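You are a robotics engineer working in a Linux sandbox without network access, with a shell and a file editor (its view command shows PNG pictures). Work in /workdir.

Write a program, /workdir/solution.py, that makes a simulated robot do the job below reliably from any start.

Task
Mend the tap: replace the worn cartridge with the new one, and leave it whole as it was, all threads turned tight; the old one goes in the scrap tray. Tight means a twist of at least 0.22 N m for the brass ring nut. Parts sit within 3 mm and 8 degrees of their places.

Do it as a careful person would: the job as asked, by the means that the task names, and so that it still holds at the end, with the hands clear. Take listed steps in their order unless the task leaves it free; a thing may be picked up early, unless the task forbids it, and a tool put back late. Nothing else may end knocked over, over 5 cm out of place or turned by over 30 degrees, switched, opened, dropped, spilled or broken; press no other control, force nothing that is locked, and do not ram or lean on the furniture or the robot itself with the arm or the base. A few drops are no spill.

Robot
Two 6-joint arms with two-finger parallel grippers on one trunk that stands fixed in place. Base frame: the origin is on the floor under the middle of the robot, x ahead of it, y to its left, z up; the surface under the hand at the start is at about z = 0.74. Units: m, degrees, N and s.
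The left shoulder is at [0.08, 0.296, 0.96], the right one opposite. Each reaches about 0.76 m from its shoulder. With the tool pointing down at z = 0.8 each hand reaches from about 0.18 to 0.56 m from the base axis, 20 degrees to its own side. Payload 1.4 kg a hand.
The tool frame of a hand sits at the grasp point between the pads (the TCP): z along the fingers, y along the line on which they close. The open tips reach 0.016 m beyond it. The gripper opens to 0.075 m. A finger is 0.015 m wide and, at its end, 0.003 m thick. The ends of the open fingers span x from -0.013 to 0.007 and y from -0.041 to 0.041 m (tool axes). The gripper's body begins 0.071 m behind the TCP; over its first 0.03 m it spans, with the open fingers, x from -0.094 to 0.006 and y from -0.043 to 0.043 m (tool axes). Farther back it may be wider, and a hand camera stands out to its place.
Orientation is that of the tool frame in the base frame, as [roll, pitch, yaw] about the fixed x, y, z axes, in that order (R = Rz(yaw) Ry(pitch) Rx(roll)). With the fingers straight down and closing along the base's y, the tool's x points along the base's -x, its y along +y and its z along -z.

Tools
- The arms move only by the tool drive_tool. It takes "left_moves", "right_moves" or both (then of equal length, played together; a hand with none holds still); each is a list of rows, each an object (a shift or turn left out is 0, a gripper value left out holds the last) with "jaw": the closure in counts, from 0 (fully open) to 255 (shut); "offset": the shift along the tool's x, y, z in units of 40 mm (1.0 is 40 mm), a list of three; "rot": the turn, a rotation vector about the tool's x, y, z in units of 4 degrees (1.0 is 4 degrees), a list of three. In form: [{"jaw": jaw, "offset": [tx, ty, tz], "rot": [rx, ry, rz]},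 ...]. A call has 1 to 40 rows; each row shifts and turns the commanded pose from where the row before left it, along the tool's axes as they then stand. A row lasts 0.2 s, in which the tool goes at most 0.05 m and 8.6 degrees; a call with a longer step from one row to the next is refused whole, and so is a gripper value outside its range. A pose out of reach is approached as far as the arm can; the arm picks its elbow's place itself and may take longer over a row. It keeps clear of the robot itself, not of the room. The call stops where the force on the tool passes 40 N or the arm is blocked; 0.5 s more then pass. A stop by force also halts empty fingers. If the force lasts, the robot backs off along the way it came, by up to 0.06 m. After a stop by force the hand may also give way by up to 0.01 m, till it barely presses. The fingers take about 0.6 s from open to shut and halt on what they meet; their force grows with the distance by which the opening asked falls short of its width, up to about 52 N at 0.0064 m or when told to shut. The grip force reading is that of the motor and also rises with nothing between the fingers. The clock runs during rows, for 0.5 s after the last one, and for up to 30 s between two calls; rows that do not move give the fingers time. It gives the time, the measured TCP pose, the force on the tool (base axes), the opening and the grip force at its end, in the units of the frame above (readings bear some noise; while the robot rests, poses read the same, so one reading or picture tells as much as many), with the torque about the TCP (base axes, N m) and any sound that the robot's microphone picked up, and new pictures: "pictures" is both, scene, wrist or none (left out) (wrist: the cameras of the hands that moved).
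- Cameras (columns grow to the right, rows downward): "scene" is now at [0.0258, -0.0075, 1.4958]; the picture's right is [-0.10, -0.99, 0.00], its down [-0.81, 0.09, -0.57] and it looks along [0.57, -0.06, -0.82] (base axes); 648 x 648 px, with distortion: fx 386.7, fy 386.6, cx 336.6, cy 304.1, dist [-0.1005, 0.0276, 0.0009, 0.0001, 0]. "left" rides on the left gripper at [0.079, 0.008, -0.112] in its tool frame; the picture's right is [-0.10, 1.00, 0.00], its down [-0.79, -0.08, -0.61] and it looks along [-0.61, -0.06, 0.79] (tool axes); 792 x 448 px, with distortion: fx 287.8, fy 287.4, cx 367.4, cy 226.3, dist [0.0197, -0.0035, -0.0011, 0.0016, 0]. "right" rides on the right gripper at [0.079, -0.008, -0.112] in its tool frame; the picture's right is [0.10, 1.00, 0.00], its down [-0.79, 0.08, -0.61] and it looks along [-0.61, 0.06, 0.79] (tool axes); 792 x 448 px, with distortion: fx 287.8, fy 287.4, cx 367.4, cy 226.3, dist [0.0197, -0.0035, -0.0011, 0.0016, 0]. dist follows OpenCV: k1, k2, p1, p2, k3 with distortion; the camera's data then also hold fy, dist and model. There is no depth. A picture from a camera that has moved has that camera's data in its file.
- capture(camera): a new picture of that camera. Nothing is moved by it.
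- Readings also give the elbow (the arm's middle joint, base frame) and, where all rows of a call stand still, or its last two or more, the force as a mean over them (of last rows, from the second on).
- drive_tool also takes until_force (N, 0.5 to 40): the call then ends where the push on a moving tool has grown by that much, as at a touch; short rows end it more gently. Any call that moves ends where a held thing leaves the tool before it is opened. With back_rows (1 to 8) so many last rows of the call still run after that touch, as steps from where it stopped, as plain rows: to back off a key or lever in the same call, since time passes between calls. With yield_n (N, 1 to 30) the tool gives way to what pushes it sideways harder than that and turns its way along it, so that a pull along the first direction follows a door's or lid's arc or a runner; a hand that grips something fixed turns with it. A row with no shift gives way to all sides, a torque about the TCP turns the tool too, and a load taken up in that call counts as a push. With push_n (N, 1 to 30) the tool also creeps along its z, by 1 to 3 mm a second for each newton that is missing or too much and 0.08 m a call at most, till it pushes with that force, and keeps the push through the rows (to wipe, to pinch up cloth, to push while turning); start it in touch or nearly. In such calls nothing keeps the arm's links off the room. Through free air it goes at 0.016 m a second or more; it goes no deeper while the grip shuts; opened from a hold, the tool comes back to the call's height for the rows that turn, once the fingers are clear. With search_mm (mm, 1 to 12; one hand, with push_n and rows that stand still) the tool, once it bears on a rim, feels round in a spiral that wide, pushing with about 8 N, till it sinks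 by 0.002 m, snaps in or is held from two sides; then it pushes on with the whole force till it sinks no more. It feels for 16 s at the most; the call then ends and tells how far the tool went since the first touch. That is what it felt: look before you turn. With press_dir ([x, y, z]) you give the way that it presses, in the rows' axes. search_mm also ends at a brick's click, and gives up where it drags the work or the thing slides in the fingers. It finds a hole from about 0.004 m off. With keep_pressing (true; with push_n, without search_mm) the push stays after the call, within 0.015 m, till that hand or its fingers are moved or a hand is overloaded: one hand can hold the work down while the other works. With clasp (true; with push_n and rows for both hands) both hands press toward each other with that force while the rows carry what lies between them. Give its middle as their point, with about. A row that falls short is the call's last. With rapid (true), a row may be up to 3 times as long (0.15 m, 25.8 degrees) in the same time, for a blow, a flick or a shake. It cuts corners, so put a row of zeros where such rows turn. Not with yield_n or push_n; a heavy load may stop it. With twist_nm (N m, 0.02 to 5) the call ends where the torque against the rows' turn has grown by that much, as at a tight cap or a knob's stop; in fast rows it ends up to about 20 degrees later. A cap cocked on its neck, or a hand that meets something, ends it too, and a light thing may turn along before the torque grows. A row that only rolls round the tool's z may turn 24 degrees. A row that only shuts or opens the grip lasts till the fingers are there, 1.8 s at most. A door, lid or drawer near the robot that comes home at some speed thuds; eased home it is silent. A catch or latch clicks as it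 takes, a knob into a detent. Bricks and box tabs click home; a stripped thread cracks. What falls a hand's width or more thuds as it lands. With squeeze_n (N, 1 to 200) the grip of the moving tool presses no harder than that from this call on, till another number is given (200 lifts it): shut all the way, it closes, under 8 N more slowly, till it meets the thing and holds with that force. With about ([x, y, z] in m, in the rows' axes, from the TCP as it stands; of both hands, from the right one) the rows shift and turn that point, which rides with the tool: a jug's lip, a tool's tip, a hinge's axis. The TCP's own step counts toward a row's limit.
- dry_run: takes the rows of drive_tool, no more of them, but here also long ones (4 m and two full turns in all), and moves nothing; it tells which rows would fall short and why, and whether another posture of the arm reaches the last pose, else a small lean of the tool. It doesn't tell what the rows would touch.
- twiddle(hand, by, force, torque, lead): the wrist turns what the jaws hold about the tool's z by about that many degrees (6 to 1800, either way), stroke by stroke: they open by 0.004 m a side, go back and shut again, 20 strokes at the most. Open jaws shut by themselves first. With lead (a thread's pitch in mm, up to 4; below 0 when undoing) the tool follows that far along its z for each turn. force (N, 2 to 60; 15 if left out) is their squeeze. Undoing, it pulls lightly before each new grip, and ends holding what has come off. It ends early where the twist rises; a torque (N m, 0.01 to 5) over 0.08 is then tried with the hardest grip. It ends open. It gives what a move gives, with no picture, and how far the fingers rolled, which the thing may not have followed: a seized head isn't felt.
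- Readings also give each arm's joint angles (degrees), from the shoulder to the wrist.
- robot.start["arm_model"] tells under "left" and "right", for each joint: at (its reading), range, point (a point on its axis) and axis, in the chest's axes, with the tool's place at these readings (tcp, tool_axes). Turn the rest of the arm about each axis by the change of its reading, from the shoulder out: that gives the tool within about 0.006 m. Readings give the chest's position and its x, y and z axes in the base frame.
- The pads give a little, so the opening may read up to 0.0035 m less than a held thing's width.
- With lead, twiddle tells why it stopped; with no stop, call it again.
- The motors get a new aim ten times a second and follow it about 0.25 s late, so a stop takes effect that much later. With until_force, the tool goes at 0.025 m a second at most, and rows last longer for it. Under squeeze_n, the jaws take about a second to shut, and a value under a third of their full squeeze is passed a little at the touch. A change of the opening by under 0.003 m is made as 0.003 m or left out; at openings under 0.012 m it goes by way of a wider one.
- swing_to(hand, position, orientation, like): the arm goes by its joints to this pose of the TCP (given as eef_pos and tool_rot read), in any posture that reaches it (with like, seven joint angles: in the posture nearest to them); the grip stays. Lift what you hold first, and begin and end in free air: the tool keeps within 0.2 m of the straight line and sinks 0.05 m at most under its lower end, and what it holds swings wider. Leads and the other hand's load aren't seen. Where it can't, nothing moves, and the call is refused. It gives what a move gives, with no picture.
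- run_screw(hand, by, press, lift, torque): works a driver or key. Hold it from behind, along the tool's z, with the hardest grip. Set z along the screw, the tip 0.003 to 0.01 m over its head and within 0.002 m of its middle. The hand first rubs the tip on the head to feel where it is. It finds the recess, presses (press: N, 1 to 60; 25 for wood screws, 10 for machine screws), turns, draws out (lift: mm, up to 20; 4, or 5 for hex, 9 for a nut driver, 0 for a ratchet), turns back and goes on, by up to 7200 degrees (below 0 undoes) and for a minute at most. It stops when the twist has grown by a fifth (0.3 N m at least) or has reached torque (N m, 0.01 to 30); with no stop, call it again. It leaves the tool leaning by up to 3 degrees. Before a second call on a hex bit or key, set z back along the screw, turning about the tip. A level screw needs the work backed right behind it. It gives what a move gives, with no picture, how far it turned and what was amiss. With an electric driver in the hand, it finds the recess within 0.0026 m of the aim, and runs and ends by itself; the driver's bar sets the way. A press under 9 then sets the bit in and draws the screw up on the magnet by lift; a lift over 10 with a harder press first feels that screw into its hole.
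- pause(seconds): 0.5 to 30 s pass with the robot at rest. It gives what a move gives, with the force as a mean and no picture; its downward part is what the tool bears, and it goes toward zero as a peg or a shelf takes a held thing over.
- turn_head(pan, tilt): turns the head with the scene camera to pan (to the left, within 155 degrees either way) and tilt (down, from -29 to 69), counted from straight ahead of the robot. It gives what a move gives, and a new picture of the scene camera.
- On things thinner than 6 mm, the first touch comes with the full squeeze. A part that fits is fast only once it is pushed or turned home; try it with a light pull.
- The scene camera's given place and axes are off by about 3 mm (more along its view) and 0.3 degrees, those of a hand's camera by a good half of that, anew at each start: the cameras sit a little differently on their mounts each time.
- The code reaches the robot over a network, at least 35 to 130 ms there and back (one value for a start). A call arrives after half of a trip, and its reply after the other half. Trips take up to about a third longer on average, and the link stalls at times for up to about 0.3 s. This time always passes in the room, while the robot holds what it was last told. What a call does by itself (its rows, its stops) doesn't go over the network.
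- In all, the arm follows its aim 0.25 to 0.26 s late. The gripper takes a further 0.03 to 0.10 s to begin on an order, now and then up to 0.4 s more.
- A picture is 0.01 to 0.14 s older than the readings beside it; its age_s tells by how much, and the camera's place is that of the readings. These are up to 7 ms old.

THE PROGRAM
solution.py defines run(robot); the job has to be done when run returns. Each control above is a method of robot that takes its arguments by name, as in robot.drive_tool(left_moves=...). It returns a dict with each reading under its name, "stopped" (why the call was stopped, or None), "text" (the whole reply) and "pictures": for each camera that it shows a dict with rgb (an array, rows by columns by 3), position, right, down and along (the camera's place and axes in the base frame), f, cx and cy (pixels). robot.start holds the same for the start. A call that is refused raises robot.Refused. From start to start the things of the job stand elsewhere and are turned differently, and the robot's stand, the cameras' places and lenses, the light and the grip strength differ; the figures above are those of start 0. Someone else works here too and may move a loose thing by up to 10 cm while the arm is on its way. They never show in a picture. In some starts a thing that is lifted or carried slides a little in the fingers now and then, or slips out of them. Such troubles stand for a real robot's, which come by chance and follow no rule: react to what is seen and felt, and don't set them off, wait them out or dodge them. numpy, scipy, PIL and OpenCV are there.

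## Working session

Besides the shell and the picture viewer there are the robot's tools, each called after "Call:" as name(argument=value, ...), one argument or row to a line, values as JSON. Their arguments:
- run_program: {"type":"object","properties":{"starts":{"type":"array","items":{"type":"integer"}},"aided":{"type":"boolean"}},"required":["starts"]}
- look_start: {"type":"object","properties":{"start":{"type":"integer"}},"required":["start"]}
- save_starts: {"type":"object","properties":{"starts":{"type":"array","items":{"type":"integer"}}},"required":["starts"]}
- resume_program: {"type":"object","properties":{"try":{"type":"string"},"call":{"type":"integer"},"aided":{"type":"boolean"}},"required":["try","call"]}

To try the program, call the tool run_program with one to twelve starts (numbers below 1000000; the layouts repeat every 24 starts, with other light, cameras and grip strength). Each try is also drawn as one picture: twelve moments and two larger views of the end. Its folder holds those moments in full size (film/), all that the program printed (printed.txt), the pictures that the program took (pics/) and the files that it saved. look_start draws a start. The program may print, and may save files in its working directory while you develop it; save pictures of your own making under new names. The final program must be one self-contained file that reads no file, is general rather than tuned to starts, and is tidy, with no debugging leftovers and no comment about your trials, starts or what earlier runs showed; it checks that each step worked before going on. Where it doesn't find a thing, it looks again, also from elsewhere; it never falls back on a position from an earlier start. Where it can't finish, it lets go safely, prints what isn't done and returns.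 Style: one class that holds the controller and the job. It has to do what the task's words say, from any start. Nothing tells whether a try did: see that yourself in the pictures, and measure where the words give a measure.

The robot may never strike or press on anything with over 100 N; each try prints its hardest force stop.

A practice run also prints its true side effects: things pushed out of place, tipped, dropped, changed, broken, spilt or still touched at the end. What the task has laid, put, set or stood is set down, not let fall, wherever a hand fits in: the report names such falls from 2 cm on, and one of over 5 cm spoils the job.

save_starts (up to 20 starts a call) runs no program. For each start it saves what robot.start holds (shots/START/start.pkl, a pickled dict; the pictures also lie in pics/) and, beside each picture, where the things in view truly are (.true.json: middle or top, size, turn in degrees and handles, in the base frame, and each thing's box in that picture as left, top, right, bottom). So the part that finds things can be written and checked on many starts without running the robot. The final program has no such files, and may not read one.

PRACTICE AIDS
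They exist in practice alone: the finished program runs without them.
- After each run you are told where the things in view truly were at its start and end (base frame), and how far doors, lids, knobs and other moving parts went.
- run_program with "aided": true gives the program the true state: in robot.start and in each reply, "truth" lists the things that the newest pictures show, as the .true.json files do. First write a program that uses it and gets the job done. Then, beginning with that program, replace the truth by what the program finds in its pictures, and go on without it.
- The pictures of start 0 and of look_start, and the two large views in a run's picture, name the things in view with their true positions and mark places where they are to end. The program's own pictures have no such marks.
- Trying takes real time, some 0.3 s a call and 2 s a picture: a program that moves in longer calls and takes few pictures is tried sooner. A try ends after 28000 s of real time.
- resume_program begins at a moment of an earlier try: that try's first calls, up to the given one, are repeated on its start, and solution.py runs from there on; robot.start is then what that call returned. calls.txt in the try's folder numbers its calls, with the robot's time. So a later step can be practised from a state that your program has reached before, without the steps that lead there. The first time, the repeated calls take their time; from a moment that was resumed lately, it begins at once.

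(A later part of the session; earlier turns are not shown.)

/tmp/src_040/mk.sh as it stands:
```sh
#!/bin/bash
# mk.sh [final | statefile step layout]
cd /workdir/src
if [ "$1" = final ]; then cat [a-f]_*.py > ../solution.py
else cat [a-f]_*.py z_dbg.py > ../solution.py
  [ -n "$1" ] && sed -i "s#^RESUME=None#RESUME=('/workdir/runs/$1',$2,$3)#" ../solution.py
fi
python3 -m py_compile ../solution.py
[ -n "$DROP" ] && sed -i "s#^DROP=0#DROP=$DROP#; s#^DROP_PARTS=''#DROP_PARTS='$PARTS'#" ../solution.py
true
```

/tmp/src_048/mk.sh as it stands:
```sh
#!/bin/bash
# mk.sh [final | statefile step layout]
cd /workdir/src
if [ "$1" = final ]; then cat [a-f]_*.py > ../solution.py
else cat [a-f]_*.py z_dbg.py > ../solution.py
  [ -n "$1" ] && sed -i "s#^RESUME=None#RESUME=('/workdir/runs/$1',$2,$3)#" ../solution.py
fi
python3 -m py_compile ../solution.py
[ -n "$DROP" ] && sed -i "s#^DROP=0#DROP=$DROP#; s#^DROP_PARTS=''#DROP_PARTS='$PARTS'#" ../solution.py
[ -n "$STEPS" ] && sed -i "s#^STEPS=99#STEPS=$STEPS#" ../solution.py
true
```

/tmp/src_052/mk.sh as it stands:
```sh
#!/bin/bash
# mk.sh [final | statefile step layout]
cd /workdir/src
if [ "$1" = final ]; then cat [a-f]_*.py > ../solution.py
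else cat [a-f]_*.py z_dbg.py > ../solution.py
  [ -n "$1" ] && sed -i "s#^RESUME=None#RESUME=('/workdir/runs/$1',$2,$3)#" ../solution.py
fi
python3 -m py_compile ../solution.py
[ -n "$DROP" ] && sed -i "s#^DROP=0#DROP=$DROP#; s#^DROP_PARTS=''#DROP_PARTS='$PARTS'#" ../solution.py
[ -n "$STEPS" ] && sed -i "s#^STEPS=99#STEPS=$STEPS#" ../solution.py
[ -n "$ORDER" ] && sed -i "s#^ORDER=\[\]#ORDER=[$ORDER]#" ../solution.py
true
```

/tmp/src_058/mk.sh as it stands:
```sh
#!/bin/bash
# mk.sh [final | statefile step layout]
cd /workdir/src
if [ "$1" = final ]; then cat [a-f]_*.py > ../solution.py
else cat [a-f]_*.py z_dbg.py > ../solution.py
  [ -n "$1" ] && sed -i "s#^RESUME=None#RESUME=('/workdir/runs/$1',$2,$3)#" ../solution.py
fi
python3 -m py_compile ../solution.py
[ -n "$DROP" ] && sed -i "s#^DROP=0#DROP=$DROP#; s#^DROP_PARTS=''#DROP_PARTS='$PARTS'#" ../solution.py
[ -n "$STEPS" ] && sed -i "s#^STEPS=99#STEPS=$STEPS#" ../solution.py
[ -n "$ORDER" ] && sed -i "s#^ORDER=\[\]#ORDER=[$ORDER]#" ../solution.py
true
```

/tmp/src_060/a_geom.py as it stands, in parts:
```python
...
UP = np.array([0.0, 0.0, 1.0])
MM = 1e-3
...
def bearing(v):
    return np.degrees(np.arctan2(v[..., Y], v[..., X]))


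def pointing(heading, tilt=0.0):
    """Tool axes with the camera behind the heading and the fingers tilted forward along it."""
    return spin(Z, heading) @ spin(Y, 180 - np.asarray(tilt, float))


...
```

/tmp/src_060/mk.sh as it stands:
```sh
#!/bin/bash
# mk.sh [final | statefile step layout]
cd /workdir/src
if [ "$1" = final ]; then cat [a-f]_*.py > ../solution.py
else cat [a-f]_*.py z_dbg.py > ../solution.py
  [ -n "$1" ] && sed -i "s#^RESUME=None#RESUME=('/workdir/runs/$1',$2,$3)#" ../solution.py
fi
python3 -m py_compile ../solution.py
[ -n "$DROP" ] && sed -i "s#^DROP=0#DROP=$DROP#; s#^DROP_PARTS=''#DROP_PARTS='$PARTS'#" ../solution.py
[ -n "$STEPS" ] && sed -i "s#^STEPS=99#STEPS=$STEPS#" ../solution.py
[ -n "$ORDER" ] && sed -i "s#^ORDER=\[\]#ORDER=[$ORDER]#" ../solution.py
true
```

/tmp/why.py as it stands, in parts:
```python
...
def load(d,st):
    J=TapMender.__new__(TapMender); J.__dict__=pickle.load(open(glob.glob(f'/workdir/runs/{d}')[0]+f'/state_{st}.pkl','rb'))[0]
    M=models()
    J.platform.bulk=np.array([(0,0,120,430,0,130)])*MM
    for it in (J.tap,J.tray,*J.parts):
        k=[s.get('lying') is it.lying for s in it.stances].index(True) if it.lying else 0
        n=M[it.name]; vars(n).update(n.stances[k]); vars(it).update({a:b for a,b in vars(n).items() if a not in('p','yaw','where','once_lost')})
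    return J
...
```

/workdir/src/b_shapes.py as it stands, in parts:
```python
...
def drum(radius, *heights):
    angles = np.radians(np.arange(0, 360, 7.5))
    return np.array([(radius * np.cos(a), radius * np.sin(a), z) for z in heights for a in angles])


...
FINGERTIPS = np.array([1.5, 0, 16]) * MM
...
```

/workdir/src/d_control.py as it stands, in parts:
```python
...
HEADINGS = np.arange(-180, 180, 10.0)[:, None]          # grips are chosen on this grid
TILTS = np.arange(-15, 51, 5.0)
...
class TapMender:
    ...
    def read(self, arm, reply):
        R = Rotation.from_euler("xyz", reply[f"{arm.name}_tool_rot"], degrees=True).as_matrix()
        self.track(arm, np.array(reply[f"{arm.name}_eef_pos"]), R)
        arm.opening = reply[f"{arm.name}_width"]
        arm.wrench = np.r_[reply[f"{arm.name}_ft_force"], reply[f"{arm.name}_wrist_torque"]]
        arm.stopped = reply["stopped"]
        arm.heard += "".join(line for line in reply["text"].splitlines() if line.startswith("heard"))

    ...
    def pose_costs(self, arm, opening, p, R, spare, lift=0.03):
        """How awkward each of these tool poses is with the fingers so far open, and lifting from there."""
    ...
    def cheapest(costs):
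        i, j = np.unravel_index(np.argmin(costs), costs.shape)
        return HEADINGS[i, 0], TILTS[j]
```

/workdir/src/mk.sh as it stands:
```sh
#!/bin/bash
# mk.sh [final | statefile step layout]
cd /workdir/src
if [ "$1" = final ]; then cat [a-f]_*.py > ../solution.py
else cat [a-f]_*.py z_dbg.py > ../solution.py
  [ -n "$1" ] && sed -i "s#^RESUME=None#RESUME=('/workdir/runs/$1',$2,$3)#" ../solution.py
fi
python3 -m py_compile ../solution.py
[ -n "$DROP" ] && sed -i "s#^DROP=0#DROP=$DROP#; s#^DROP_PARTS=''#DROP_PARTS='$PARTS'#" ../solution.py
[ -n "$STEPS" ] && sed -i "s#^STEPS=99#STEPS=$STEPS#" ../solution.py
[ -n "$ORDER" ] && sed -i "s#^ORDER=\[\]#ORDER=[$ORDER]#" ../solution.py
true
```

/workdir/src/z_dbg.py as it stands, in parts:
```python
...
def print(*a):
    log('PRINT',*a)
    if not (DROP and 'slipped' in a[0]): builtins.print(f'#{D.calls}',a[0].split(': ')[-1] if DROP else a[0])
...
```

```bash
cd /workdir; src/lg 064_start121 . 62 "follow|rise"; STEPS=1 src/mk.sh 060_start124/state_81.pkl 7 4,1
```

```text
> recover() #386 t0
  > retrieve(ring nut) #388 t567.0
    > find(left,ring nut) #388 t567.0
      sight_thing(ring nut,0.13,left) pic 1 True [..] [-54.3 -174.1 0.] -1 LYING1 ERR [0.7 -3.1 0.] yaw 0.0 tilt 0.0/180
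    > stand_up(ring nut) #389 t567.0
      > pick(left,ring nut) #389 t567.0
        travel(left,0.07) #390 t570.9 l p[-55.6 -172.9 103.7] h-9 tl45.3,-0.2 w70.1 F[0.2 0.4 2.1] Tz-0.05
        > find(left,ring nut) #390 t570.9
          sight_tap(left) pic 2 True [(38, 0.78)] x [2.4 -3.3 -0.6 -0.8 -0.1 -0.] p [-56.4 -171.5 101.1]
          sight_thing(ring nut,0.13,left) pic 2 True [..] [-55.9 -171.5 0.] 6 LYING1 ERR [-0.9 -0.5 0.] yaw 0.0 tilt 0.0/180
        settle(left,0.0025) True #392 t572.3 l p[-61.9 -169.4 51.7] h-10 tl45.1,-0.0 w70.1 F[-0.4 -0.6 1.9] Tz0.06
        sight_thing(ring nut,0,left) pic 3 True [(43, 0.74)] [-55.3 -172.3 0.] 2 LYING1 ERR [-0.3 -1.3 0.] yaw 0.0 tilt 0.0/180
        settle(left,0.0015) True #395 t574.4 l p[-58.5 -172.2 22.8] h-10 tl45.3,0.1 w70.1 F[2.4 -2.9 -3.] Tz0.04
        sight_thing(ring nut,0,left) pic 4 True [(45, 0.79)] [-49.6 -175.3 0.] 3 LYING1 ERR [5.4 -4.3 0.] yaw 0.0 tilt 0.0/180
        settle(left) False #401 t578.7 l p[-53.6 -174.1 22.9] h-10 tl44.9,0.0 w70.1 F[-0.4 0.5 -2.8] Tz-0.04
        grasp(left,ring nut) #402 t580.1 l p[-53.2 -173.6 23.2] h-10 tl45.0,0.2 w46.4 F[1.4 -0.8 0.2] Tz-0.01
        sight_held(left) pic 5 True [(39, 0.93), (27, 0.64)] hold [15.9 -0.1 15.8] x [0.5 -1.2 -1.4 -1.7 0.9 1.8] ERR [2.5 -2.8 1.4] yaw 0.0 tilt 0.8/179
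       carry zmax 86 room 30
      travel(left) #405 t586.6 l p[-168.3 -136. 75.4] h-109 tl-36.9,0.8 w46.4 F[-1.6 3.7 0.3] Tz0.03
      sight_held(left) pic 6 True [(39, 0.93), (39, 0.93)] hold [15.9 0. 15.5] x [-0.2 -0.4 4.2 -0.3 -0.7 1.1] ERR [1.6 11. 31.6] yaw 0.0 tilt 81.8/97
      is_bare(left) True #406 t586.6 l p[-168.7 -135.7 75.5] h-109 tl-36.8,0.7 w46.4 F[-1.6 3.7 0.3] Tz0.03
      settle(left,0.002) True #408 t588.5 l p[-172.5 -130.9 39.5] h-110 tl-37.8,-0.1 w46.2 F[1. -1.6 -1.9] Tz0.00
      > regrip(left) #408 t588.5
        sink(left) False #416 t595.0 l p[-171.6 -130.8 23.8] h-110 tl-38.0,0.1 w46.2 F[-2.1 1.1 4.6] Tz0.07
        settle(left,0.002) True #420 t601.4 l p[-168.2 -119.6 30.2] h-110 tl44.2,-0.1 w56.3 F[2.3 1.1 0.2] Tz-0.01
      settle(left,0.002) True #424 t608.2 l p[-171.2 -131.1 41.5] h-110 tl-31.5,0.3 w45.4 F[-0.7 0.4 -0.2] Tz0.00
      sink(left) True #430 t613.5 l p[-172.1 -129.5 27.7] h-110 tl-31.8,-0.2 w45.7 F[-0.6 2.6 0.9] Tz0.02
      release(left,lost) #432 t615.4 l p[-172.2 -128.8 28.5] h-110 tl-32.0,-0.4 w69.8 F[0.8 1.2 0.3] Tz0.05
      > find(left,ring nut) #434 t618.6
        sight_thing(ring nut,0.13,left) pic 7 True [..] [-168.5 -125.2 0.] -0 ERR [-2.5 -2.2 0.] yaw 0.0 tilt 0.0/0
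> put_on(ring nut) #435 t618.6
  > pick(left,ring nut) #435 t618.6
    travel(left,0.07) #436 t622.3 l p[-165.7 -126.7 99.3] h-40 tl5.7,-0.2 w69.8 F[2.4 -2.3 1.] Tz-0.04
    > find(left,ring nut) #436 t622.3
      sight_thing(ring nut,0.13,left) pic 8 True [..] [-166. -127.1 0.] 1 ERR [0. -4.1 0.] yaw 0.0 tilt 0.0/0
    settle(left,0.0025) True #438 t623.7 l p[-166.4 -125.5 51.1] h-39 tl4.8,0.4 w69.8 F[0.2 -0.1 2.6] Tz-0.07
    sight_thing(ring nut,0,left) pic 9 True [(44, 0.8)] [-167.3 -125.4 0.] -2 ERR [-1.3 -2.4 0.] yaw 0.0 tilt 0.0/0
    settle(left,0.0015) False #444 t628.3 l p[-168. -126.5 20.6] h-40 tl4.7,-0.4 w69.8 F[2.6 -2.8 -2.9] Tz0.03
    sight_thing(ring nut,0,left) pic 10 True [(53, 0.84)] [-167.5 -125.5 0.] -4 ERR [-1.5 -2.5 0.] yaw 0.0 tilt 0.0/0
    settle(left) True #445 t628.3 l p[-167.8 -126.3 20.1] h-40 tl4.6,-0.4 w69.8 F[2.6 -2.8 -2.9] Tz0.03
    grasp(left,ring nut) #446 t630.2 l p[-168.4 -125.4 20.3] h-40 tl4.7,-0.3 w46.4 F[1.8 -2.7 0.] Tz0.02
    sight_held(left) pic 11 True [(34, 0.81), (34, 0.81)] hold [1.9 0.5 19.5] x [-0.4 1. 0.7 -0. 0. 0.6] ERR [-1.2 -1.7 1.6] yaw 0.0 tilt 0.2/0
  > offer(ring nut) #448 t631.8
     carry zmax 191 room 23
    travel(left,None) #449 t636.4 l p[0.5 -0.3 173.4] h80 tl4.7,0.3 w46.4 F[-2.7 0. -1.] Tz-0.01
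    sight_held(left) pic 12 True [(32, 0.76), (32, 0.76)] hold [2. 0.5 19.3] x [-0.7 -1.1 0.9 -0.1 -0. 0.5] ERR [-0.2 0.6 0.] yaw 0.0 tilt 0.6/1
    sight_tap(left) pic 12 True [(95, 0.85)] x [-0.8 1.2 -0.7 0.1 0.1 -0.] p [1.9 -0.9 174.]
     held at [1.3 -1.2 154.6] ERR [0.3 -0.2 0.6] yaw 0.0 tilt 0.4/1
    settle(left,0.002) True #451 t637.4 l p[0.8 2.1 159.6] h80 tl4.8,0.0 w46.4 F[7.8 -1.7 0.9] Tz0.06
    > align() #451 t637.4
      settle(left,0.0007) False #455 t641.0 l p[1.7 1.8 123.2] h80 tl4.6,-0.4 w46.4 F[3.1 -1.4 -1.4] Tz0.01
      sight_held(left) pic 13 True [(29, 0.69), (31, 0.74)] hold [2.1 0.4 19.3] x [-0.6 -1.1 0.8 -0. -0.1 0.7] ERR [0.1 -0.4 0.7] yaw 0.0 tilt 0.2/1
      sight_tap(left) pic 13 True [(95, 0.87)] x [-0.3 -0.3 -0. -0.1 0. -0.2] p [2.7 2.1 123.1]
       held at [2.4 1.7 103.7] ERR [0.4 -0.3 0.7] yaw 0.0 tilt 0.2/1
      settle(left,0.0007) False #460 t644.4 l p[-0.3 0.2 121.4] h80 tl4.7,-0.1 w46.4 F[4.1 -0.9 -1.4] Tz0.05
      sight_held(left) pic 14 True [(28, 0.68), (28, 0.68)] hold [2.3 0.6 19.1] x [-0.9 -1.3 1.1 -0.1 -0. 0.4] ERR [-0.2 -0.2 1.3] yaw 0.0 tilt 0.1/1
      sight_tap(left) pic 14 True [(84, 0.77)] x [0.1 0.4 0.6 -0. -0. 0.] p [0.5 -0. 121.]
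       held at [-0.2 -0.6 101.8] ERR [-0.2 -0.6 0.8] yaw 0.0 tilt 0.1/1
    sink(left) True #466 t648.6 l p[-0.2 0.2 103.9] h80 tl4.5,-0.3 w46.4 F[2. -1. 1.2] Tz-0.02
  wiggle() #467 t654.0 l p[-0. 1.1 98.6] h80 tl5.3,0.0 w46.5 F[5.3 -2.7 2.] Tz-0.08
  sink(left) False #469 t655.7 l p[0.2 -1.1 97.9] h80 tl4.4,-0.3 w46.5 F[4.4 -1.8 7.2] Tz-0.03
  wind(80.2,-108,4.73,7.8) #470 t664.7 l p[0.6 1.8 98.7] h-107 tl4.6,-0.3 w46.5 F[3.6 1.6 -3.6] Tz0.09
```

Call:
resume_program(
  try="060_start124",
  call=81,
  aided=true,
)

```text
start 124: the program ran to its end; ended at 189 s after 86 calls; force stops 0; side effects: none; picture: runs/065_start124/film.png
truly, at the start (base frame, m): new cartridge middle [0.472, -0.116, 0.773], turned 128.0 degrees; chrome dome middle [0.49, 0.3, 0.832], turned -90.0 degrees; tap lever middle [0.49, 0.268, 0.871], turned -90.0 degrees; scrap tray top [0.455, 0.033, 0.744], turned -86.0 degrees; 60 mm tile wedge middle [0.305, -0.31, 0.746], turned -99.0 degrees; scrap tray middle [0.455, 0.033, 0.755], turned -86.0 degrees
truly, at the end (base frame, m): new cartridge middle [0.472, -0.116, 0.773], turned 128.0 degrees; brass ring nut middle [0.49, 0.3, 0.83], turned -89.0 degrees; chrome dome middle [0.49, 0.3, 0.832], turned -6.0 degrees; tap lever middle [0.394, 0.476, 0.757], turned 30.0 degrees; worn cartridge middle [0.489, 0.3, 0.838], turned -90.0 degrees; scrap tray top [0.455, 0.033, 0.744], turned -86.0 degrees; scrap tray middle [0.455, 0.033, 0.755], turned -86.0 degrees; leaflet middle [0.776, 0.103, 0.873], turned -101.0 degrees; 60 mm tile wedge middle [0.305, -0.31, 0.746], turned -99.0 degrees
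#167 The tap is mended.
```

```bash
cd /workdir; src/lg 065_start124 . 45 "follow|rise|settle"; STEPS=1 src/mk.sh 060_start125/state_90.pkl 7 5,1
```

```text
> recover() #81 t0
  > retrieve(dome) #84 t104.7
    > unperch(dome) #84 t104.7
      travel(left,0.075) #85 t107.5 l p[2. -4.4 160.5] h-30 tl4.9,-1.1 w75.0 F[-0.9 0.9 1.6] Tz0.04
      sight_tap(left) pic 1 True [(90, 0.73)] x [0.4 -0.4 0.2 -0. -0. -0.1] p [1.9 -4.4 160.2]
      sight_tap(left) pic 2 True [(91, 0.74)] x [-0. 0. -0. 0. 0. 0.] p [1.9 -4.4 160.1]
      height_over_seat(dome,0.4) inf [..] #87 t107.5 l p[1.9 -4.4 160.1] h-30 tl4.9,-1.2 w75.0 F[-0.9 0.9 1.6] Tz0.04
      sight_cocked(dome) True #88 t107.5 l p[1.9 -4.4 160.1] h-30 tl4.9,-1.2 w75.0 F[-0.9 0.9 1.6] Tz0.04
      travel(left,0.075) #89 t111.0 l p[-0.9 -1.1 158.9] h-80 tl35.0,-0.9 w75.0 F[0.7 -0.3 2.] Tz0.00
      sight_tap(left) pic 4 True [(52, 0.95)] x [3.3 -0.6 -0.2 -0.1 -0.5 0.1] p [-2.8 -0.7 158.8]
      sight_tap(left) pic 5 True [(56, 0.92)] x [0.9 0.1 -0.4 -0.1 -0.2 0.] p [2.4 -6.8 122.3]
      sight_tap(left) pic 6 True [(58, 0.95)] x [0.7 0.2 -0. -0. -0.1 0.] p [-1.5 -8.9 117.4]
      sight_tap(left) pic 7 True [(59, 0.95)] x [0. -0.3 0.2 -0.1 -0.1 0.] p [-0.9 -7.8 117.7]
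      grasp(left,dome) #104 t122.3 l p[0.4 -7.9 117.8] h-80 tl35.0,0.3 w52.4 F[4.1 0.8 0.2] Tz0.01
      sight_held(left) pic 8 False [(8, 0.16), (5, 0.1)] hold [7.8 -0. 17.2] x [-0.5 0.4 -1.7 -0.2 0.9 1.3] ERR [-1.1 1.9 17.3] yaw 0.0 tilt 0.1/34
      sight_tap(left) pic 8 True [(57, 0.92)] x [-0.1 -0.2 -0. -0.1 0. 0.] p [0.3 -7.6 118.]
       held at [1. -11. 99.4] ERR [-1. 2. 17.4] yaw 0.0 tilt 0.1/34
      push(left,-8) #106 t123.8 l p[-1.8 -9.2 127.7] h-80 tl35.7,0.3 w52.4 F[-0.7 -0.3 -2.1] Tz-0.04
      push(left,-12) #107 t125.0 l p[-5.3 -9.3 150.6] h-79 tl37.2,0.4 w52.4 F[3.9 0.1 -0.4] Tz0.00
      sight_held(left) pic 9 False [(6, 0.12), (7, 0.14)] hold [7.8 -0. 17.2] x [-0.5 0.2 -1.6 -0.2 1.1 1.6] ERR [-0.8 1.6 17.4] yaw 0.0 tilt 1.1/33
      sight_tap(left) pic 9 True [(41, 0.89)] x [0.9 -0.2 0.2 -0. -0.1 -0.] p [-2.6 -9.7 186.8]
       held at [-2.3 -13.3 168.2] ERR [-1.3 1.7 17.2] yaw 0.0 tilt 1.2/33
    > park(left,left) #110 t127.3
       carry zmax 192 room 33
      travel(left) #111 t132.3 l p[-199.5 265.2 94.4] h50 tl35.9,0.0 w52.4 F[0.5 0.1 3.2] Tz-0.06
      sight_held(left) pic 10 False [(9, 0.18), (8, 0.16)] hold [7.8 -0. 17.2] x [0.2 0.3 1. -0.4 -0.2 0.5] ERR [-3. 2.3 18.] yaw 0.0 tilt 1.1/33
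      is_bare(left) True #112 t132.3 l p[-199.5 265.4 94.5] h50 tl36.0,-0.1 w52.4 F[0.5 0.1 3.2] Tz-0.06
      > set_down(left,53.1) #112 t132.3
        sink(left) False #117 t137.3 l p[-202.4 263.1 33.3] h50 tl35.0,0.4 w52.4 F[-12.5 -11.2 28.6] Tz0.05
        release(left,table) #119 t139.2 l p[-201.9 261.5 22.2] h50 tl34.4,0.1 w75.0 F[-2. -2.1 1.2] Tz0.04
> put_on(dome) #120 t140.8
  > pick(left,dome) #120 t140.8
    travel(left,0.075) #121 t142.9 l p[-199.7 263.9 92.] h50 tl3.8,-0.7 w75.0 F[-2.2 -4.1 0.2] Tz0.00
    > find(left,dome) #121 t142.9
      sight_thing(dome,0.13,left) pic 11 True [..] [-223.3 250.1 0.] -0 ERR [-2.3 4.1 0.] yaw 0.0 tilt 0.0/0
    travel(left,0.075) #123 t144.6 l p[-219. 253.4 95.1] h50 tl5.5,-0.2 w75.0 F[-0.1 -1.2 1.] Tz0.01
    > find(left,dome) #123 t144.6
      sight_thing(dome,0.13,left) pic 12 True [..] [-222.7 251.5 0.] -8 ERR [-1.7 5.5 0.] yaw 0.0 tilt 0.0/0
    sight_thing(dome,0,left) pic 13 True [(72, 0.86)] [-222.2 251.7 0.] -9 ERR [-1.2 5.7 0.] yaw 0.0 tilt 0.0/0
    sight_thing(dome,0,left) pic 14 True [(81, 0.82)] [-224. 250.8 0.] -7 ERR [-3. 4.8 0.] yaw 0.0 tilt 0.0/0
    grasp(left,dome) #133 t152.7 l p[-223. 252.8 20.3] h50 tl5.4,0.1 w52.4 F[1. 1. 0.6] Tz0.04
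    sight_held(left) pic 15 True [(53, 0.7), (51, 0.68)] hold [3.6 0.1 18.] x [-0.2 0.1 2.4 0.9 -0.8 -0.1] ERR [-2.7 3.2 1.8] yaw 0.0 tilt 1.2/0
  > offer(dome) #135 t154.3
     carry zmax 192 room 23
    travel(left,None) #136 t157.7 l p[1.5 1.6 171.] h-1 tl3.6,0.4 w52.4 F[-7.8 0.6 -2.8] Tz-0.01
```

Call:
resume_program(
  try="060_start125",
  call=90,
  aided=true,
)

```text
start 125: the program ran to its end; ended at 299 s after 161 calls; force stops 0; side effects: none; picture: runs/066_start125/film.png
truly, at the start (base frame, m): new cartridge middle [0.607, 0.148, 0.773], turned 115.0 degrees; chrome dome middle [0.49, 0.25, 0.832], turned -90.0 degrees; tap lever middle [0.49, 0.218, 0.871], turned -90.0 degrees; scrap tray top [0.56, -0.244, 0.744], turned -123.0 degrees; 60 mm tile wedge middle [0.305, -0.36, 0.746], turned -99.0 degrees; scrap tray middle [0.56, -0.244, 0.755], turned -123.0 degrees
truly, at the end (base frame, m): new cartridge middle [0.607, 0.148, 0.773], turned 115.0 degrees; brass ring nut middle [0.49, 0.25, 0.83], turned -90.0 degrees; chrome dome middle [0.49, 0.25, 0.832], turned 177.0 degrees; tap lever middle [0.425, 0.433, 0.757], turned 20.0 degrees; worn cartridge middle [0.489, 0.25, 0.838], turned -90.0 degrees; scrap tray top [0.56, -0.244, 0.744], turned -123.0 degrees; leaflet middle [0.796, 0.076, 0.873], turned -85.0 degrees; 60 mm tile wedge middle [0.305, -0.36, 0.746], turned -99.0 degrees
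#134 Setback while fitting the dome: the dome is another way up than it seemed
#147 Setback while fitting the dome: the dome is no longer where it was
#251 The tap is mended.
```

```bash
cd /workdir; STEPS=1 src/mk.sh 060_start126/state_60.pkl 7 6,1
```

```text
(no output)
```

Call:
resume_program(
  try="060_start126",
  call=60,
  aided=true,
)

```text
start 126: the program ran to its end; ended at 167 s after 91 calls; force stops 0; side effects: none; picture: runs/067_start126/film.png
truly, at the start (base frame, m): new cartridge middle [0.337, 0.238, 0.773], turned -105.0 degrees; chrome dome middle [0.49, 0.3, 0.832], turned -90.0 degrees; tap lever middle [0.49, 0.268, 0.871], turned -90.0 degrees; scrap tray top [0.438, -0.14, 0.744], turned -68.0 degrees; 60 mm tile wedge middle [0.305, -0.31, 0.746], turned -99.0 degrees; scrap tray middle [0.438, -0.14, 0.755], turned -68.0 degrees
truly, at the end (base frame, m): new cartridge middle [0.337, 0.238, 0.773], turned -105.0 degrees; brass ring nut middle [0.49, 0.3, 0.83], turned -90.0 degrees; chrome dome middle [0.49, 0.3, 0.832], turned -84.0 degrees; tap lever middle [0.411, 0.49, 0.757], turned 30.0 degrees; worn cartridge middle [0.489, 0.3, 0.838], turned -90.0 degrees; scrap tray top [0.438, -0.14, 0.744], turned -68.0 degrees; leaflet middle [0.809, 0.011, 0.873], turned -97.0 degrees; 60 mm tile wedge middle [0.305, -0.31, 0.746], turned -99.0 degrees
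#151 The tap is mended.
```

```bash
cd /workdir; STEPS=1 src/mk.sh 060_start122/state_53.pkl 7 2,1
```

```text
(no output)
```

Call:
resume_program(
  try="060_start122",
  call=53,
  aided=true,
)

```text
start 122: the program ran to its end; ended at 106 s after 26 calls; force stops 0; side effects: none; picture: runs/068_start122/film.png
truly, at the start (base frame, m): new cartridge middle [0.45, -0.106, 0.773], turned -122.0 degrees; chrome dome middle [0.54, 0.3, 0.832], turned -90.0 degrees; tap lever middle [0.54, 0.268, 0.871], turned -90.0 degrees; scrap tray top [0.492, -0.274, 0.744], turned -99.0 degrees; 60 mm tile wedge middle [0.355, -0.31, 0.746], turned -99.0 degrees; scrap tray middle [0.492, -0.274, 0.755], turned -99.0 degrees
truly, at the end (base frame, m): new cartridge middle [0.45, -0.106, 0.773], turned -122.0 degrees; brass ring nut middle [0.54, 0.3, 0.83], turned -90.0 degrees; chrome dome middle [0.516, 0.163, 0.757], turned -76.0 degrees; tap lever middle [0.42, 0.43, 0.757], turned 0.0 degrees; worn cartridge middle [0.539, 0.3, 0.838], turned -90.0 degrees; scrap tray top [0.492, -0.274, 0.744], turned -99.0 degrees
#57 Setback while fitting the dome: no grip suits the dome
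#60 Setback while fitting the dome: no grip suits the dome
#62 Setback while fitting the dome: no grip suits the dome
#64 Setback while fitting the dome: no grip suits the dome
#66 Setback while fitting the dome: no grip suits the dome
#68 Setback while fitting the dome: no grip suits the dome
#70 Setback while fitting the dome: no grip suits the dome
#72 Setback while fitting the dome: no grip suits the dome
#74 Setback while fitting the dome: no grip suits the dome
#76 Setback while fitting the dome: no grip suits the dome
#79 Not done: fitting the dome
```

```bash
cd /workdir; src/lg 066_start125 . 75 "follow|rise|settle|sight_tap"; src/lg 068_start122 . 20; src/pv 0.7 2 068_start122:1,f11 
```

```text
> recover() #90 t0
  > retrieve(dome) #92 t107.1
    > unperch(dome) #92 t107.1
      travel(left,0.075) #93 t109.1 l p[-0.7 1.1 167.2] h-29 tl4.7,-0.1 w74.9 F[1.6 0.6 1.5] Tz0.04
      height_over_seat(dome,0.4) inf [..] #95 t109.1 l p[-0.8 0.9 166.] h-29 tl4.7,-0.3 w74.9 F[1.6 0.6 1.5] Tz0.04
      sight_cocked(dome) True #96 t109.1 l p[-0.8 0.8 166.] h-29 tl4.7,-0.3 w74.9 F[1.6 0.6 1.5] Tz0.04
      travel(left,0.075) #97 t112.0 l p[-0.9 1.1 165.7] h-50 tl34.7,-0.2 w74.9 F[4.9 -0.2 0.5] Tz0.02
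      grasp(left,dome) #106 t118.6 l p[4.4 -5.6 119.3] h-50 tl35.1,-0.1 w52.8 F[1.3 0.1 0.5] Tz0.04
      sight_held(left) pic 7 False [(6, 0.12), (4, 0.08)] hold [8.7 0. 18.5] x [-0.4 0.5 -2.4 0.1 -0.1 -0.1] ERR [0.8 0.7 17.6] yaw 0.0 tilt 0.1/29
       held at [6.6 -8.1 98.7] ERR [0.6 0.9 17.7] yaw 0.0 tilt 0.1/29
      push(left,-8) #108 t120.0 l p[3.1 -6.6 127.3] h-50 tl35.6,-0.3 w52.8 F[-2.5 -0.7 -0.7] Tz-0.04
      push(left,-12) #109 t121.2 l p[0.2 -6.1 144.4] h-50 tl36.3,-0.5 w52.8 F[0.7 -1.4 -2.] Tz0.00
      sight_held(left) pic 8 False [(3, 0.06), (3, 0.06)] hold [8.7 0. 18.5] x [-0.4 0.5 -2.5 0.1 -0.1 -0.3] ERR [1.3 0.2 18.9] yaw 0.0 tilt 0.8/30
       held at [5.3 -7.8 165.9] ERR [1.3 0.2 18.9] yaw 0.0 tilt 0.8/30
    > park(left,left) #112 t123.6
       carry zmax 191 room 32
      travel(left) #113 t126.0 l p[-124.4 -154.8 97.] h-30 tl35.4,-0.1 w52.8 F[0.7 0.8 1.8] Tz-0.05
      sight_held(left) pic 9 False [(7, 0.14), (3, 0.06)] hold [8.7 0. 18.5] x [-0.5 0.3 -2.5 0.2 -0.1 -0.3] ERR [0.6 0.3 18.4] yaw 0.0 tilt 0.2/29
      is_bare(left) True #114 t126.0 l p[-124.5 -154.9 96.5] h-30 tl35.4,-0.2 w52.8 F[0.7 0.8 1.8] Tz-0.05
      > set_down(left,-30.5) #114 t126.0
        sink(left) False #121 t132.4 l p[-117.4 -159.1 34.6] h-30 tl37.8,-0.3 w52.5 F[2.6 -0.8 1.2] Tz0.01
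        release(left,table) #123 t134.8 l p[-116. -159.5 35.1] h-30 tl38.1,-0.2 w74.6 F[-0.3 0.5 0.] Tz0.01
> put_on(dome) #124 t136.2
  > pick(left,dome) #124 t136.2
    travel(left,0.075) #125 t138.9 l p[-111.8 -160.4 93.4] h-60 tl4.7,-0.4 w74.6 F[-2.8 3. 0.1] Tz0.01
    > find(left,dome) #125 t138.9
      sight_thing(dome,0.13,left) pic 10 False [..]
      travel(left) #127 t141.0 l p[-132.7 -159.1 170.2] h-30 tl0.2,-0.0 w74.6 F[-4. 2.2 -1.5] Tz-0.03
      sight_thing(dome,0.22,left) pic 11 False [..]
      travel(left) #129 t143.9 l p[-121.9 -179.2 174.2] h30 tl0.6,-0.5 w74.6 F[1.8 -1.1 -0.3] Tz-0.05
      sight_thing(dome,0.22,left) pic 12 False [..]
      travel(left) #131 t149.0 l p[-116.5 -144. 170.9] h-100 tl0.4,-0.3 w74.6 F[3.5 -2.3 0.5] Tz0.02
      sight_thing(dome,0.22,left) pic 13 False [..]
      travel(left) #133 t155.3 l p[-112.6 -180.4 170.5] h70 tl-0.0,-0.3 w74.6 F[0.2 -0.9 -1.1] Tz0.02
      sight_thing(dome,0.22,left) pic 14 True [..] [-57.4 -198.7 0.] -2 LYING1 ERR [-2.4 -0.7 0.] yaw 0.0 tilt 0.0/180
PRINT Setback while fitting the dome: the dome is another way up than it seemed
> recover() #134 t155.3
  > retrieve(dome) #136 t157.1
    > find(left,dome) #136 t157.1
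      sight_thing(dome,0.13,left) pic 15 True [..] [-57.3 -198.3 0.] -1 LYING1 ERR [-2.3 -0.3 0.] yaw 0.0 tilt 0.0/180
    > stand_up(dome) #137 t157.1
      travel(left) #138 t162.5 l p[-459.5 332.2 264.2] h96 tl12.1,-1.0 w74.6 F[1.2 3.7 0.7] Tz0.05
      > calibrate(right,2) #138 t162.5
        travel(right) #139 t170.2 r p[-92.3 -91.4 141.8] h50 tl35.2,0.4 w74.9 F[-3.9 -5.5 -0.5] Tz0.00
        travel(right) #141 t172.6 r p[-139.5 -43.7 129.9] h21 tl39.6,-0.2 w74.9 F[-2.1 -4.6 -1.9] Tz0.06
      > pick(right,dome) #142 t172.6
        travel(right,0.075) #143 t176.2 r p[-59.5 -199.3 99.6] h50 tl45.7,0.2 w74.9 F[-0.3 0.3 1.5] Tz-0.04
        > find(right,dome) #143 t176.2
          sight_thing(dome,0.13,right) pic 18 True [..] [-55.7 -198.7 0.] -1 LYING1 ERR [-0.7 -0.7 0.] yaw 0.0 tilt 0.0/180
        sight_thing(dome,0,right) pic 19 False [(19, 0.4)]
PRINT Setback while fitting the dome: the dome is no longer where it was
> recover() #147 t178.9
  > retrieve(dome) #150 t182.2
    > find(right,dome) #150 t182.2
      sight_thing(dome,0.13,right) pic 20 False [..]
      travel(right) #152 t184.4 r p[-78.7 -213.8 170.8] h50 tl6.2,0.1 w74.9 F[-7.3 -8.9 -4.1] Tz0.04
      sight_thing(dome,0.22,right) pic 21 False [..]
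      travel(right) #154 t187.1 r p[-53.4 -232. 167.4] h100 tl4.9,-0.4 w74.9 F[4.6 5.5 -0.2] Tz-0.06
      sight_thing(dome,0.22,right) pic 22 True [..] [-53.3 -195. 0.] -1 LYING1 ERR [1.7 3. 0.] yaw 0.0 tilt 0.0/180
    > stand_up(dome) #155 t187.1
      > pick(right,dome) #155 t187.1
        travel(right,0.075) #156 t191.6 r p[-70.8 -206.9 90.9] h10 tl42.9,-1.4 w74.9 F[-0.7 -0.3 1.9] Tz0.08
        > find(right,dome) #156 t191.6
          sight_thing(dome,0.13,right) pic 23 True [..] [-57.4 -197.3 0.] -2 LYING1 ERR [-2.4 0.7 0.] yaw 0.0 tilt 0.0/180
        sight_thing(dome,0,right) pic 24 True [(31, 0.67)] [-56. -196.9 0.] -4 LYING1 ERR [-1. 1.1 0.] yaw 0.0 tilt 0.0/180
        sight_thing(dome,0,right) pic 25 False [(12, 0.25)]
        grasp(right,dome) #165 t198.6 r p[-60.6 -196.8 22.5] h10 tl45.2,0.1 w51.8 F[-0.9 -0.1 0.1] Tz-0.01
        sight_held(right) pic 26 False [(5, 0.14), (10, 0.26)] hold [12.8 -0. 19.] x [-0.7 -0.3 -5.8 0.8 0.2 -0.8] ERR [0. -1.1 0.8] yaw 0.0 tilt 0.5/180
       carry zmax 88 room 31
      travel(right) #168 t205.0 r p[-157.4 -254.1 75.8] h120 tl-36.7,0.1 w51.8 F[-1.6 -6.4 1.7] Tz-0.06
      sight_held(right) pic 27 False [(11, 0.3), (11, 0.3)] hold [12.8 -0. 19.] x [0.5 -0.9 -0.1 0.3 -0.5 -0.8] ERR [6.2 -13.6 28.8] yaw 0.0 tilt 81.9/97
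      is_bare(right) True #169 t205.0 r p[-157.6 -252.9 75.4] h120 tl-36.7,0.3 w51.8 F[-1.6 -6.4 1.7] Tz-0.06
      > regrip(right) #170 t206.1
        sink(right) False #175 t210.2 r p[-158.6 -255.3 30.2] h120 tl-37.4,-0.4 w51.8 F[-0.9 -2.1 3.6] Tz0.03
      sink(right) False #190 t229.9 r p[-157.9 -256. 29.9] h120 tl-31.3,-0.0 w52.8 F[-1.4 2.3 3.7] Tz0.03
> recover() #53 t0
  rise(left,0.168) #55 t73.1 l p[-137. -141.1 161.4] h-20 tl8.7,0.9 w58.2 F[-3.3 2.1 -2.3] Tz0.00
  rise(right,0.168) #56 t73.9 r p[-504. -873.7 263.] h-96 tl10.3,0.2 w74.9 F[0.2 -1.8 0.4] Tz0.00
  > retrieve(dome) #56 t73.9
    > find(left,dome) #56 t73.9
      sight_thing(dome,0.13,left) pic 1 True [..] [-21.7 -138. 0.] 0 ERR [2.3 -1. 0.] yaw 0.0 tilt 0.0/0
> put_on(dome) #57 t73.9
  > pick(left,dome) #57 t73.9
  > pick(left,dome) #57 t73.9
  > pick(left,dome) #57 t73.9
  > pick(left,dome) #57 t73.9
  > pick(left,dome) #57 t73.9
  > shove(dome) #57 t73.9
PRINT Setback while fitting the dome: no grip suits the dome
> recover() #57 t73.9
  rise(left,0.168) #59 t76.7 l p[-137. -141.4 168.8] h-20 tl8.9,0.9 w58.2 F[-3.2 2.1 -2.7] Tz0.01
  rise(right,0.168) #60 t77.5 r p[-504. -873.7 263.] h-96 tl10.3,0.2 w74.9 F[0.5 -1.5 0.2] Tz0.00
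> put_on(dome) #60 t77.5
  > pick(left,dome) #60 t77.5
  > pick(left,dome) #60 t77.5
```

View /tmp/m.png

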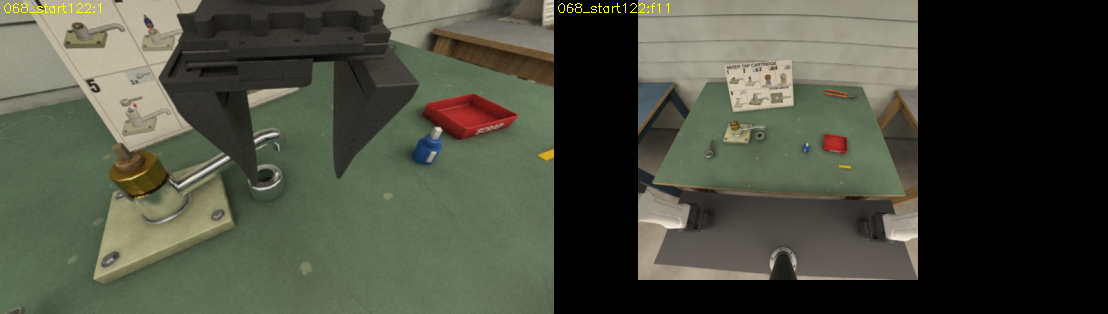

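```bash
cd /workdir; cat /tmp/why.py; cat src/lib.py | head -30; ls runs/068_start122/
```

```text
exec(open('/workdir/src/lib.py').read())
import sys
def load(d,st):
    J=TapMender.__new__(TapMender); J.__dict__=pickle.load(open(glob.glob(f'/workdir/runs/{d}')[0]+f'/state_{st}.pkl','rb'))[0]
    M=models()
    J.platform.bulk=np.array([(0,0,120,430,0,130)])*MM
    for it in (J.tap,J.tray,*J.parts):
        k=[s.get('lying') is it.lying for s in it.stances].index(True) if it.lying else 0
        n=M[it.name]; vars(n).update(n.stances[k]); vars(it).update({a:b for a,b in vars(n).items() if a not in('p','yaw','where','once_lost')})
    return J
if __name__=='__main__':
  for s in sys.argv[1:]:
    d,st,name=s.split(':'); J=load(d,st); it=getattr(J,name)
    print(s,(it.p-J.tap.p)*1e3,round(it.yaw),it.lying and it.lying.turn,'best',[round(J.pick_costs(a,it).min(),2) for a in J.arms])
    for arm in J.arms:
        if length((it.p-arm.base)[:2])>0.75: continue
        R=pointing(HEADINGS,TILTS); p=grip_place(it,it.p,R)
        margin=np.minimum(slack(J.joints(arm,p,R)),slack(J.joints(arm,p+0.03*UP,R)))
        room=J.clearance(J.hand_points(arm,J.gape(it)),p,R,it.p)
        ok=(abs(wrap(2*(HEADINGS-it.yaw)))/2<=it.askew)&(margin>0)
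        if not ok.any(): print('  ',arm.name,'unreachable',length((it.p-arm.base)[:2])); continue
        i,j=np.unravel_index(np.argmax(np.where(ok,room,-1)),ok.shape)
        P=J.hand_points(arm,J.gape(it)); W=p[i,j]+P@R[i,j].T; k=J.distance(W,it.p).argmin()
        print('  ',arm.name,'dist %.3f'%length((it.p-arm.base)[:2]),'n',ok.sum(),'grip',HEADINGS[i,0],TILTS[j],'room %.1f'%(room[i,j]*1e3),'point',P[k]*1e3,'at',(W[k]-J.tap.p)*1e3)
import pickle, json, glob, time, os
for f in ('a_geom','b_shapes','c_vision'): exec(open(f'/workdir/src/{f}.py').read())
np.set_printoptions(precision=2,suppress=True,linewidth=200)
def loadpic(f):
    d=json.load(open(f+'.json')); d['rgb']=cv2.imread(f+'.png')[:,:,::-1].copy(); return d
def draw(view,items,crop=None,zoom=3,size=None,rot=False,label=''):
    """items: (shape,p,R)"""
    im=view.rgb.astype(np.uint8).copy(); H,W=im.shape[:2]
    edge=cv2.morphologyEx(view.open,cv2.MORPH_GRADIENT,np.ones((2,2),np.uint8))>0
    im[edge]=(im[edge]*0.5+np.array([128,0,128])*0.9).astype(np.uint8)
    if crop is None: x0,y0,x1,y1=0,0,W,H
    else:
        c,h=crop; x0,y0=int(c[0]-h),int(c[1]-h); x1,y1=x0+2*int(h),y0+2*int(h)
    if size: zoom=size/(x1-x0)
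    M=np.array([[zoom,0,-(x0-0.5)*zoom-0.5],[0,zoom,-(y0-0.5)*zoom-0.5]])
    im=cv2.warpAffine(im,M,(int(round((x1-x0)*zoom)),int(round((y1-y0)*zoom))),flags=cv2.INTER_CUBIC)
    f=lambda u: tuple(np.rint((M[:,:2]@u+M[:,2])*16).astype(int))
    for shape,p,R in items:
        for pc in outline(view,shape,p,R):
            off,ok=find_edges(view,pc,2)
            for u,n,o,k in zip(pc.pixels,pc.normals,off,ok):
                cv2.circle(im,f(u),20,(0,255,255) if k and abs(o)<1.2 else (255,60,60),-1,cv2.LINE_AA,4)
    if rot: im=im[::-1,::-1].copy()
    if label: cv2.putText(im,label,(3,12),0,0.42,(255,255,0),1)
    return im
def sheet(ims,cols,out='/tmp/m.png'):
    h=max(i.shape[0] for i in ims); w=max(i.shape[1] for i in ims)
    S=np.zeros((h*((len(ims)+cols-1)//cols),w*cols,3),np.uint8)
    for k,i in enumerate(ims): S[k//cols*h:k//cols*h+i.shape[0],k%cols*w:k%cols*w+i.shape[1]]=i
    cv2.imwrite(out,S[:,:,::-1])
calls.txt
film
film.png
log.txt
looks.pkl
pics
printed.txt
solution.py
state_53.pkl
state_57.pkl
state_60.pkl
state_62.pkl
state_64.pkl
state_66.pkl
state_68.pkl
state_70.pkl
state_72.pkl
state_74.pkl
state_76.pkl
```

```bash
cd /workdir; sed -n 30,60p src/lib.py; python3 /tmp/why.py 068_start122:57:dome; cat > /tmp/t30.py <<'EOF'
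__name__='x'
exec(open('/tmp/why.py').read())
self=J=load('068_start122',57); part=J.dome
def tips_at(shift, R):
    return part.p + shift + 10 * MM * UP - R @ FINGERTIPS, R
def costs(arm, shift, spare,op=15*MM):
    return self.pose_costs(arm, op, *tips_at(shift, pointing(HEADINGS, TILTS)), spare)
arm=J.arms[0]
ways=drum(1,0)[::3]
for op in (15*MM,0):
  for w in ways:
    A=[costs(arm,-42*MM*w,None,op),costs(arm,0,part.p,op),costs(arm,20*MM*w,part.p,op),costs(arm,10*MM*w,part.p,op)]
    print(op,round(bearing(w)),[round(a.min(),1) for a in A],round(np.max(A[:3],0).min(),1),J.cheapest(np.max(A[:3],0)))
EOF
python3 /tmp/t30.py
```

```text
    cv2.imwrite(out,S[:,:,::-1])
def tr(o,name):
    L=[t for t in o['truth'] if name in t['name'] and ('centre' in t or 'top' in t)]
    return (np.array(L[0].get('centre',L[0].get('top'))),L[0]['yaw']) if L else None
exec(''.join(open(f'/workdir/src/{f}.py').read() for f in ('d_control','e_look','f_job')))
TN={'lever':'tap lever','dome':'chrome dome','ring nut':'brass ring nut','worn cartridge':'worn cartridge','new cartridge':'new cartridge','scrap tray':'scrap tray','tap':'chrome dome'}
def truth_of(T,name):
    L=[t for t in T if t['name']==TN.get(name) and 'centre' in t]
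    if not L: return None
    t=L[0]; p=np.array(t['centre']); yaw=t['yaw']; p[2]=t['foot_top_z'][0]
    if name=='lever': p=p-spin(Z,yaw)@[0.0325,0,0]
    if 'cartridge' in name: yaw-=90; p=p-spin(Z,yaw)@[0.001,0,0]
    return p,yaw,t.get('tilt')
def models():
    J=TapMender.__new__(TapMender)
    return {m.name:m for m in (tap_model(),tray_model(),lever_model(),dome_model(),nut_model(),cartridge_model("worn cartridge", "brown", keyed=False),cartridge_model("new cartridge", "blue", keyed=True))}
class Run:
    def __init__(s,d):
        s.d=glob.glob('/workdir/runs/'+d)[0]; s.looks,s.moves=pickle.load(open(s.d+'/looks.pkl','rb'))
        s.files=sorted((f[:-4] for f in glob.glob(s.d+'/pics/*.png') if not os.path.basename(f).startswith('000')),key=lambda f:int(os.path.basename(f).split('_')[0]))
    def look(s,pic,kind=None): return [l for l in s.looks if l['pic']==pic and (kind is None or l['kind']==kind)][0]
    def view(s,l):
        J=TapMender.__new__(TapMender); arm=l['arm']; pic=loadpic(s.files[l['pic']-1])
        v=make_view(pic,*J.camera(arm)); p,R=J.tool(arm)
        for pts in hand_solids(arm.opening): blank(v,p+pts@R.T)
        return v
_models=models
def models(spout=True):
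    M=_models()
    if spout: M['tap'].shape.append(solid(tubes(SPOUT, SPOUT_RADIUS + 2 * MM)[0] / MM, layer=2))
    return M
068_start122:57:dome [ -21.65 -138.      0.  ] 0 None best [np.float64(12.51), np.float64(13.45)]
   left dist 0.479 n 268 grip 0.0 45.0 room 2.1 point [-3. 41. 16.] at [-12.81 -97.     9.53]
   right dist 0.658 n 12 grip 80.0 50.0 room -2.4 point [  0.   -18.75 -30.  ] at [  -8.08 -168.97   37.57]
0.015 0 [np.float64(1.5), np.float64(2.0), np.float64(13.0), np.float64(12.9)] 13.0 (np.float64(0.0), np.float64(10.0))
0.015 23 [np.float64(1.6), np.float64(2.0), np.float64(13.0), np.float64(12.9)] 13.1 (np.float64(-20.0), np.float64(10.0))
0.015 45 [np.float64(1.4), np.float64(2.0), np.float64(12.9), np.float64(12.8)] 12.9 (np.float64(0.0), np.float64(5.0))
0.015 68 [np.float64(1.4), np.float64(2.0), np.float64(12.8), np.float64(2.4)] 12.8 (np.float64(0.0), np.float64(45.0))
0.015 90 [np.float64(2.1), np.float64(2.0), np.float64(2.0), np.float64(2.0)] 12.7 (np.float64(0.0), np.float64(40.0))
0.015 112 [np.float64(12.8), np.float64(2.0), np.float64(1.4), np.float64(1.7)] 13.1 (np.float64(0.0), np.float64(10.0))
0.015 135 [np.float64(13.1), np.float64(2.0), np.float64(0.9), np.float64(1.4)] 13.1 (np.float64(0.0), np.float64(20.0))
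0.015 158 [np.float64(13.2), np.float64(2.0), np.float64(0.8), np.float64(1.2)] 13.2 (np.float64(0.0), np.float64(20.0))
0.015 180 [np.float64(13.1), np.float64(2.0), np.float64(0.8), np.float64(1.1)] 13.2 (np.float64(0.0), np.float64(35.0))
0.015 -158 [np.float64(13.1), np.float64(2.0), np.float64(0.8), np.float64(1.2)] 13.2 (np.float64(0.0), np.float64(20.0))
0.015 -135 [np.float64(13.1), np.float64(2.0), np.float64(0.8), np.float64(1.4)] 13.1 (np.float64(0.0), np.float64(20.0))
0.015 -112 [np.float64(13.0), np.float64(2.0), np.float64(1.3), np.float64(1.7)] 13.0 (np.float64(0.0), np.float64(5.0))
0.015 -90 [np.float64(12.5), np.float64(2.0), np.float64(2.1), np.float64(2.0)] 12.5 (np.float64(0.0), np.float64(5.0))
0.015 -67 [np.float64(2.2), np.float64(2.0), np.float64(12.8), np.float64(2.4)] 12.8 (np.float64(0.0), np.float64(45.0))
0.015 -45 [np.float64(1.6), np.float64(2.0), np.float64(12.9), np.float64(12.7)] 13.1 (np.float64(0.0), np.float64(10.0))
0.015 -22 [np.float64(1.5), np.float64(2.0), np.float64(13.0), np.float64(12.9)] 13.1 (np.float64(-20.0), np.float64(10.0))
0 0 [np.float64(1.3), np.float64(2.0), np.float64(13.0), np.float64(12.9)] 13.0 (np.float64(0.0), np.float64(10.0))
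0 23 [np.float64(1.3), np.float64(2.0), np.float64(13.2), np.float64(12.9)] 13.2 (np.float64(-20.0), np.float64(10.0))
0 45 [np.float64(1.2), np.float64(2.0), np.float64(12.9), np.float64(12.7)] 12.9 (np.float64(0.0), np.float64(5.0))
0 68 [np.float64(1.4), np.float64(2.0), np.float64(12.8), np.float64(2.4)] 12.8 (np.float64(0.0), np.float64(45.0))
0 90 [np.float64(1.8), np.float64(2.0), np.float64(2.0), np.float64(2.1)] 2.0 (np.float64(0.0), np.float64(45.0))
0 112 [np.float64(12.8), np.float64(2.0), np.float64(1.3), np.float64(1.7)] 13.0 (np.float64(0.0), np.float64(10.0))
0 135 [np.float64(13.0), np.float64(2.0), np.float64(0.8), np.float64(1.4)] 13.1 (np.float64(0.0), np.float64(20.0))
0 158 [np.float64(13.2), np.float64(2.0), np.float64(0.8), np.float64(1.2)] 13.2 (np.float64(-20.0), np.float64(15.0))
0 180 [np.float64(13.2), np.float64(2.0), np.float64(0.8), np.float64(1.1)] 13.2 (np.float64(0.0), np.float64(35.0))
0 -158 [np.float64(13.1), np.float64(2.0), np.float64(0.7), np.float64(1.2)] 13.2 (np.float64(-20.0), np.float64(15.0))
0 -135 [np.float64(13.1), np.float64(2.0), np.float64(0.9), np.float64(1.4)] 13.1 (np.float64(0.0), np.float64(20.0))
0 -112 [np.float64(13.0), np.float64(2.0), np.float64(1.3), np.float64(1.7)] 13.0 (np.float64(0.0), np.float64(5.0))
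0 -90 [np.float64(2.0), np.float64(2.0), np.float64(2.0), np.float64(2.1)] 2.0 (np.float64(0.0), np.float64(45.0))
0 -67 [np.float64(1.8), np.float64(2.0), np.float64(12.8), np.float64(2.4)] 12.8 (np.float64(0.0), np.float64(45.0))
0 -45 [np.float64(1.5), np.float64(2.0), np.float64(12.9), np.float64(12.8)] 13.1 (np.float64(-20.0), np.float64(10.0))
0 -22 [np.float64(1.4), np.float64(2.0), np.float64(13.2), np.float64(13.0)] 13.2 (np.float64(-20.0), np.float64(10.0))
```

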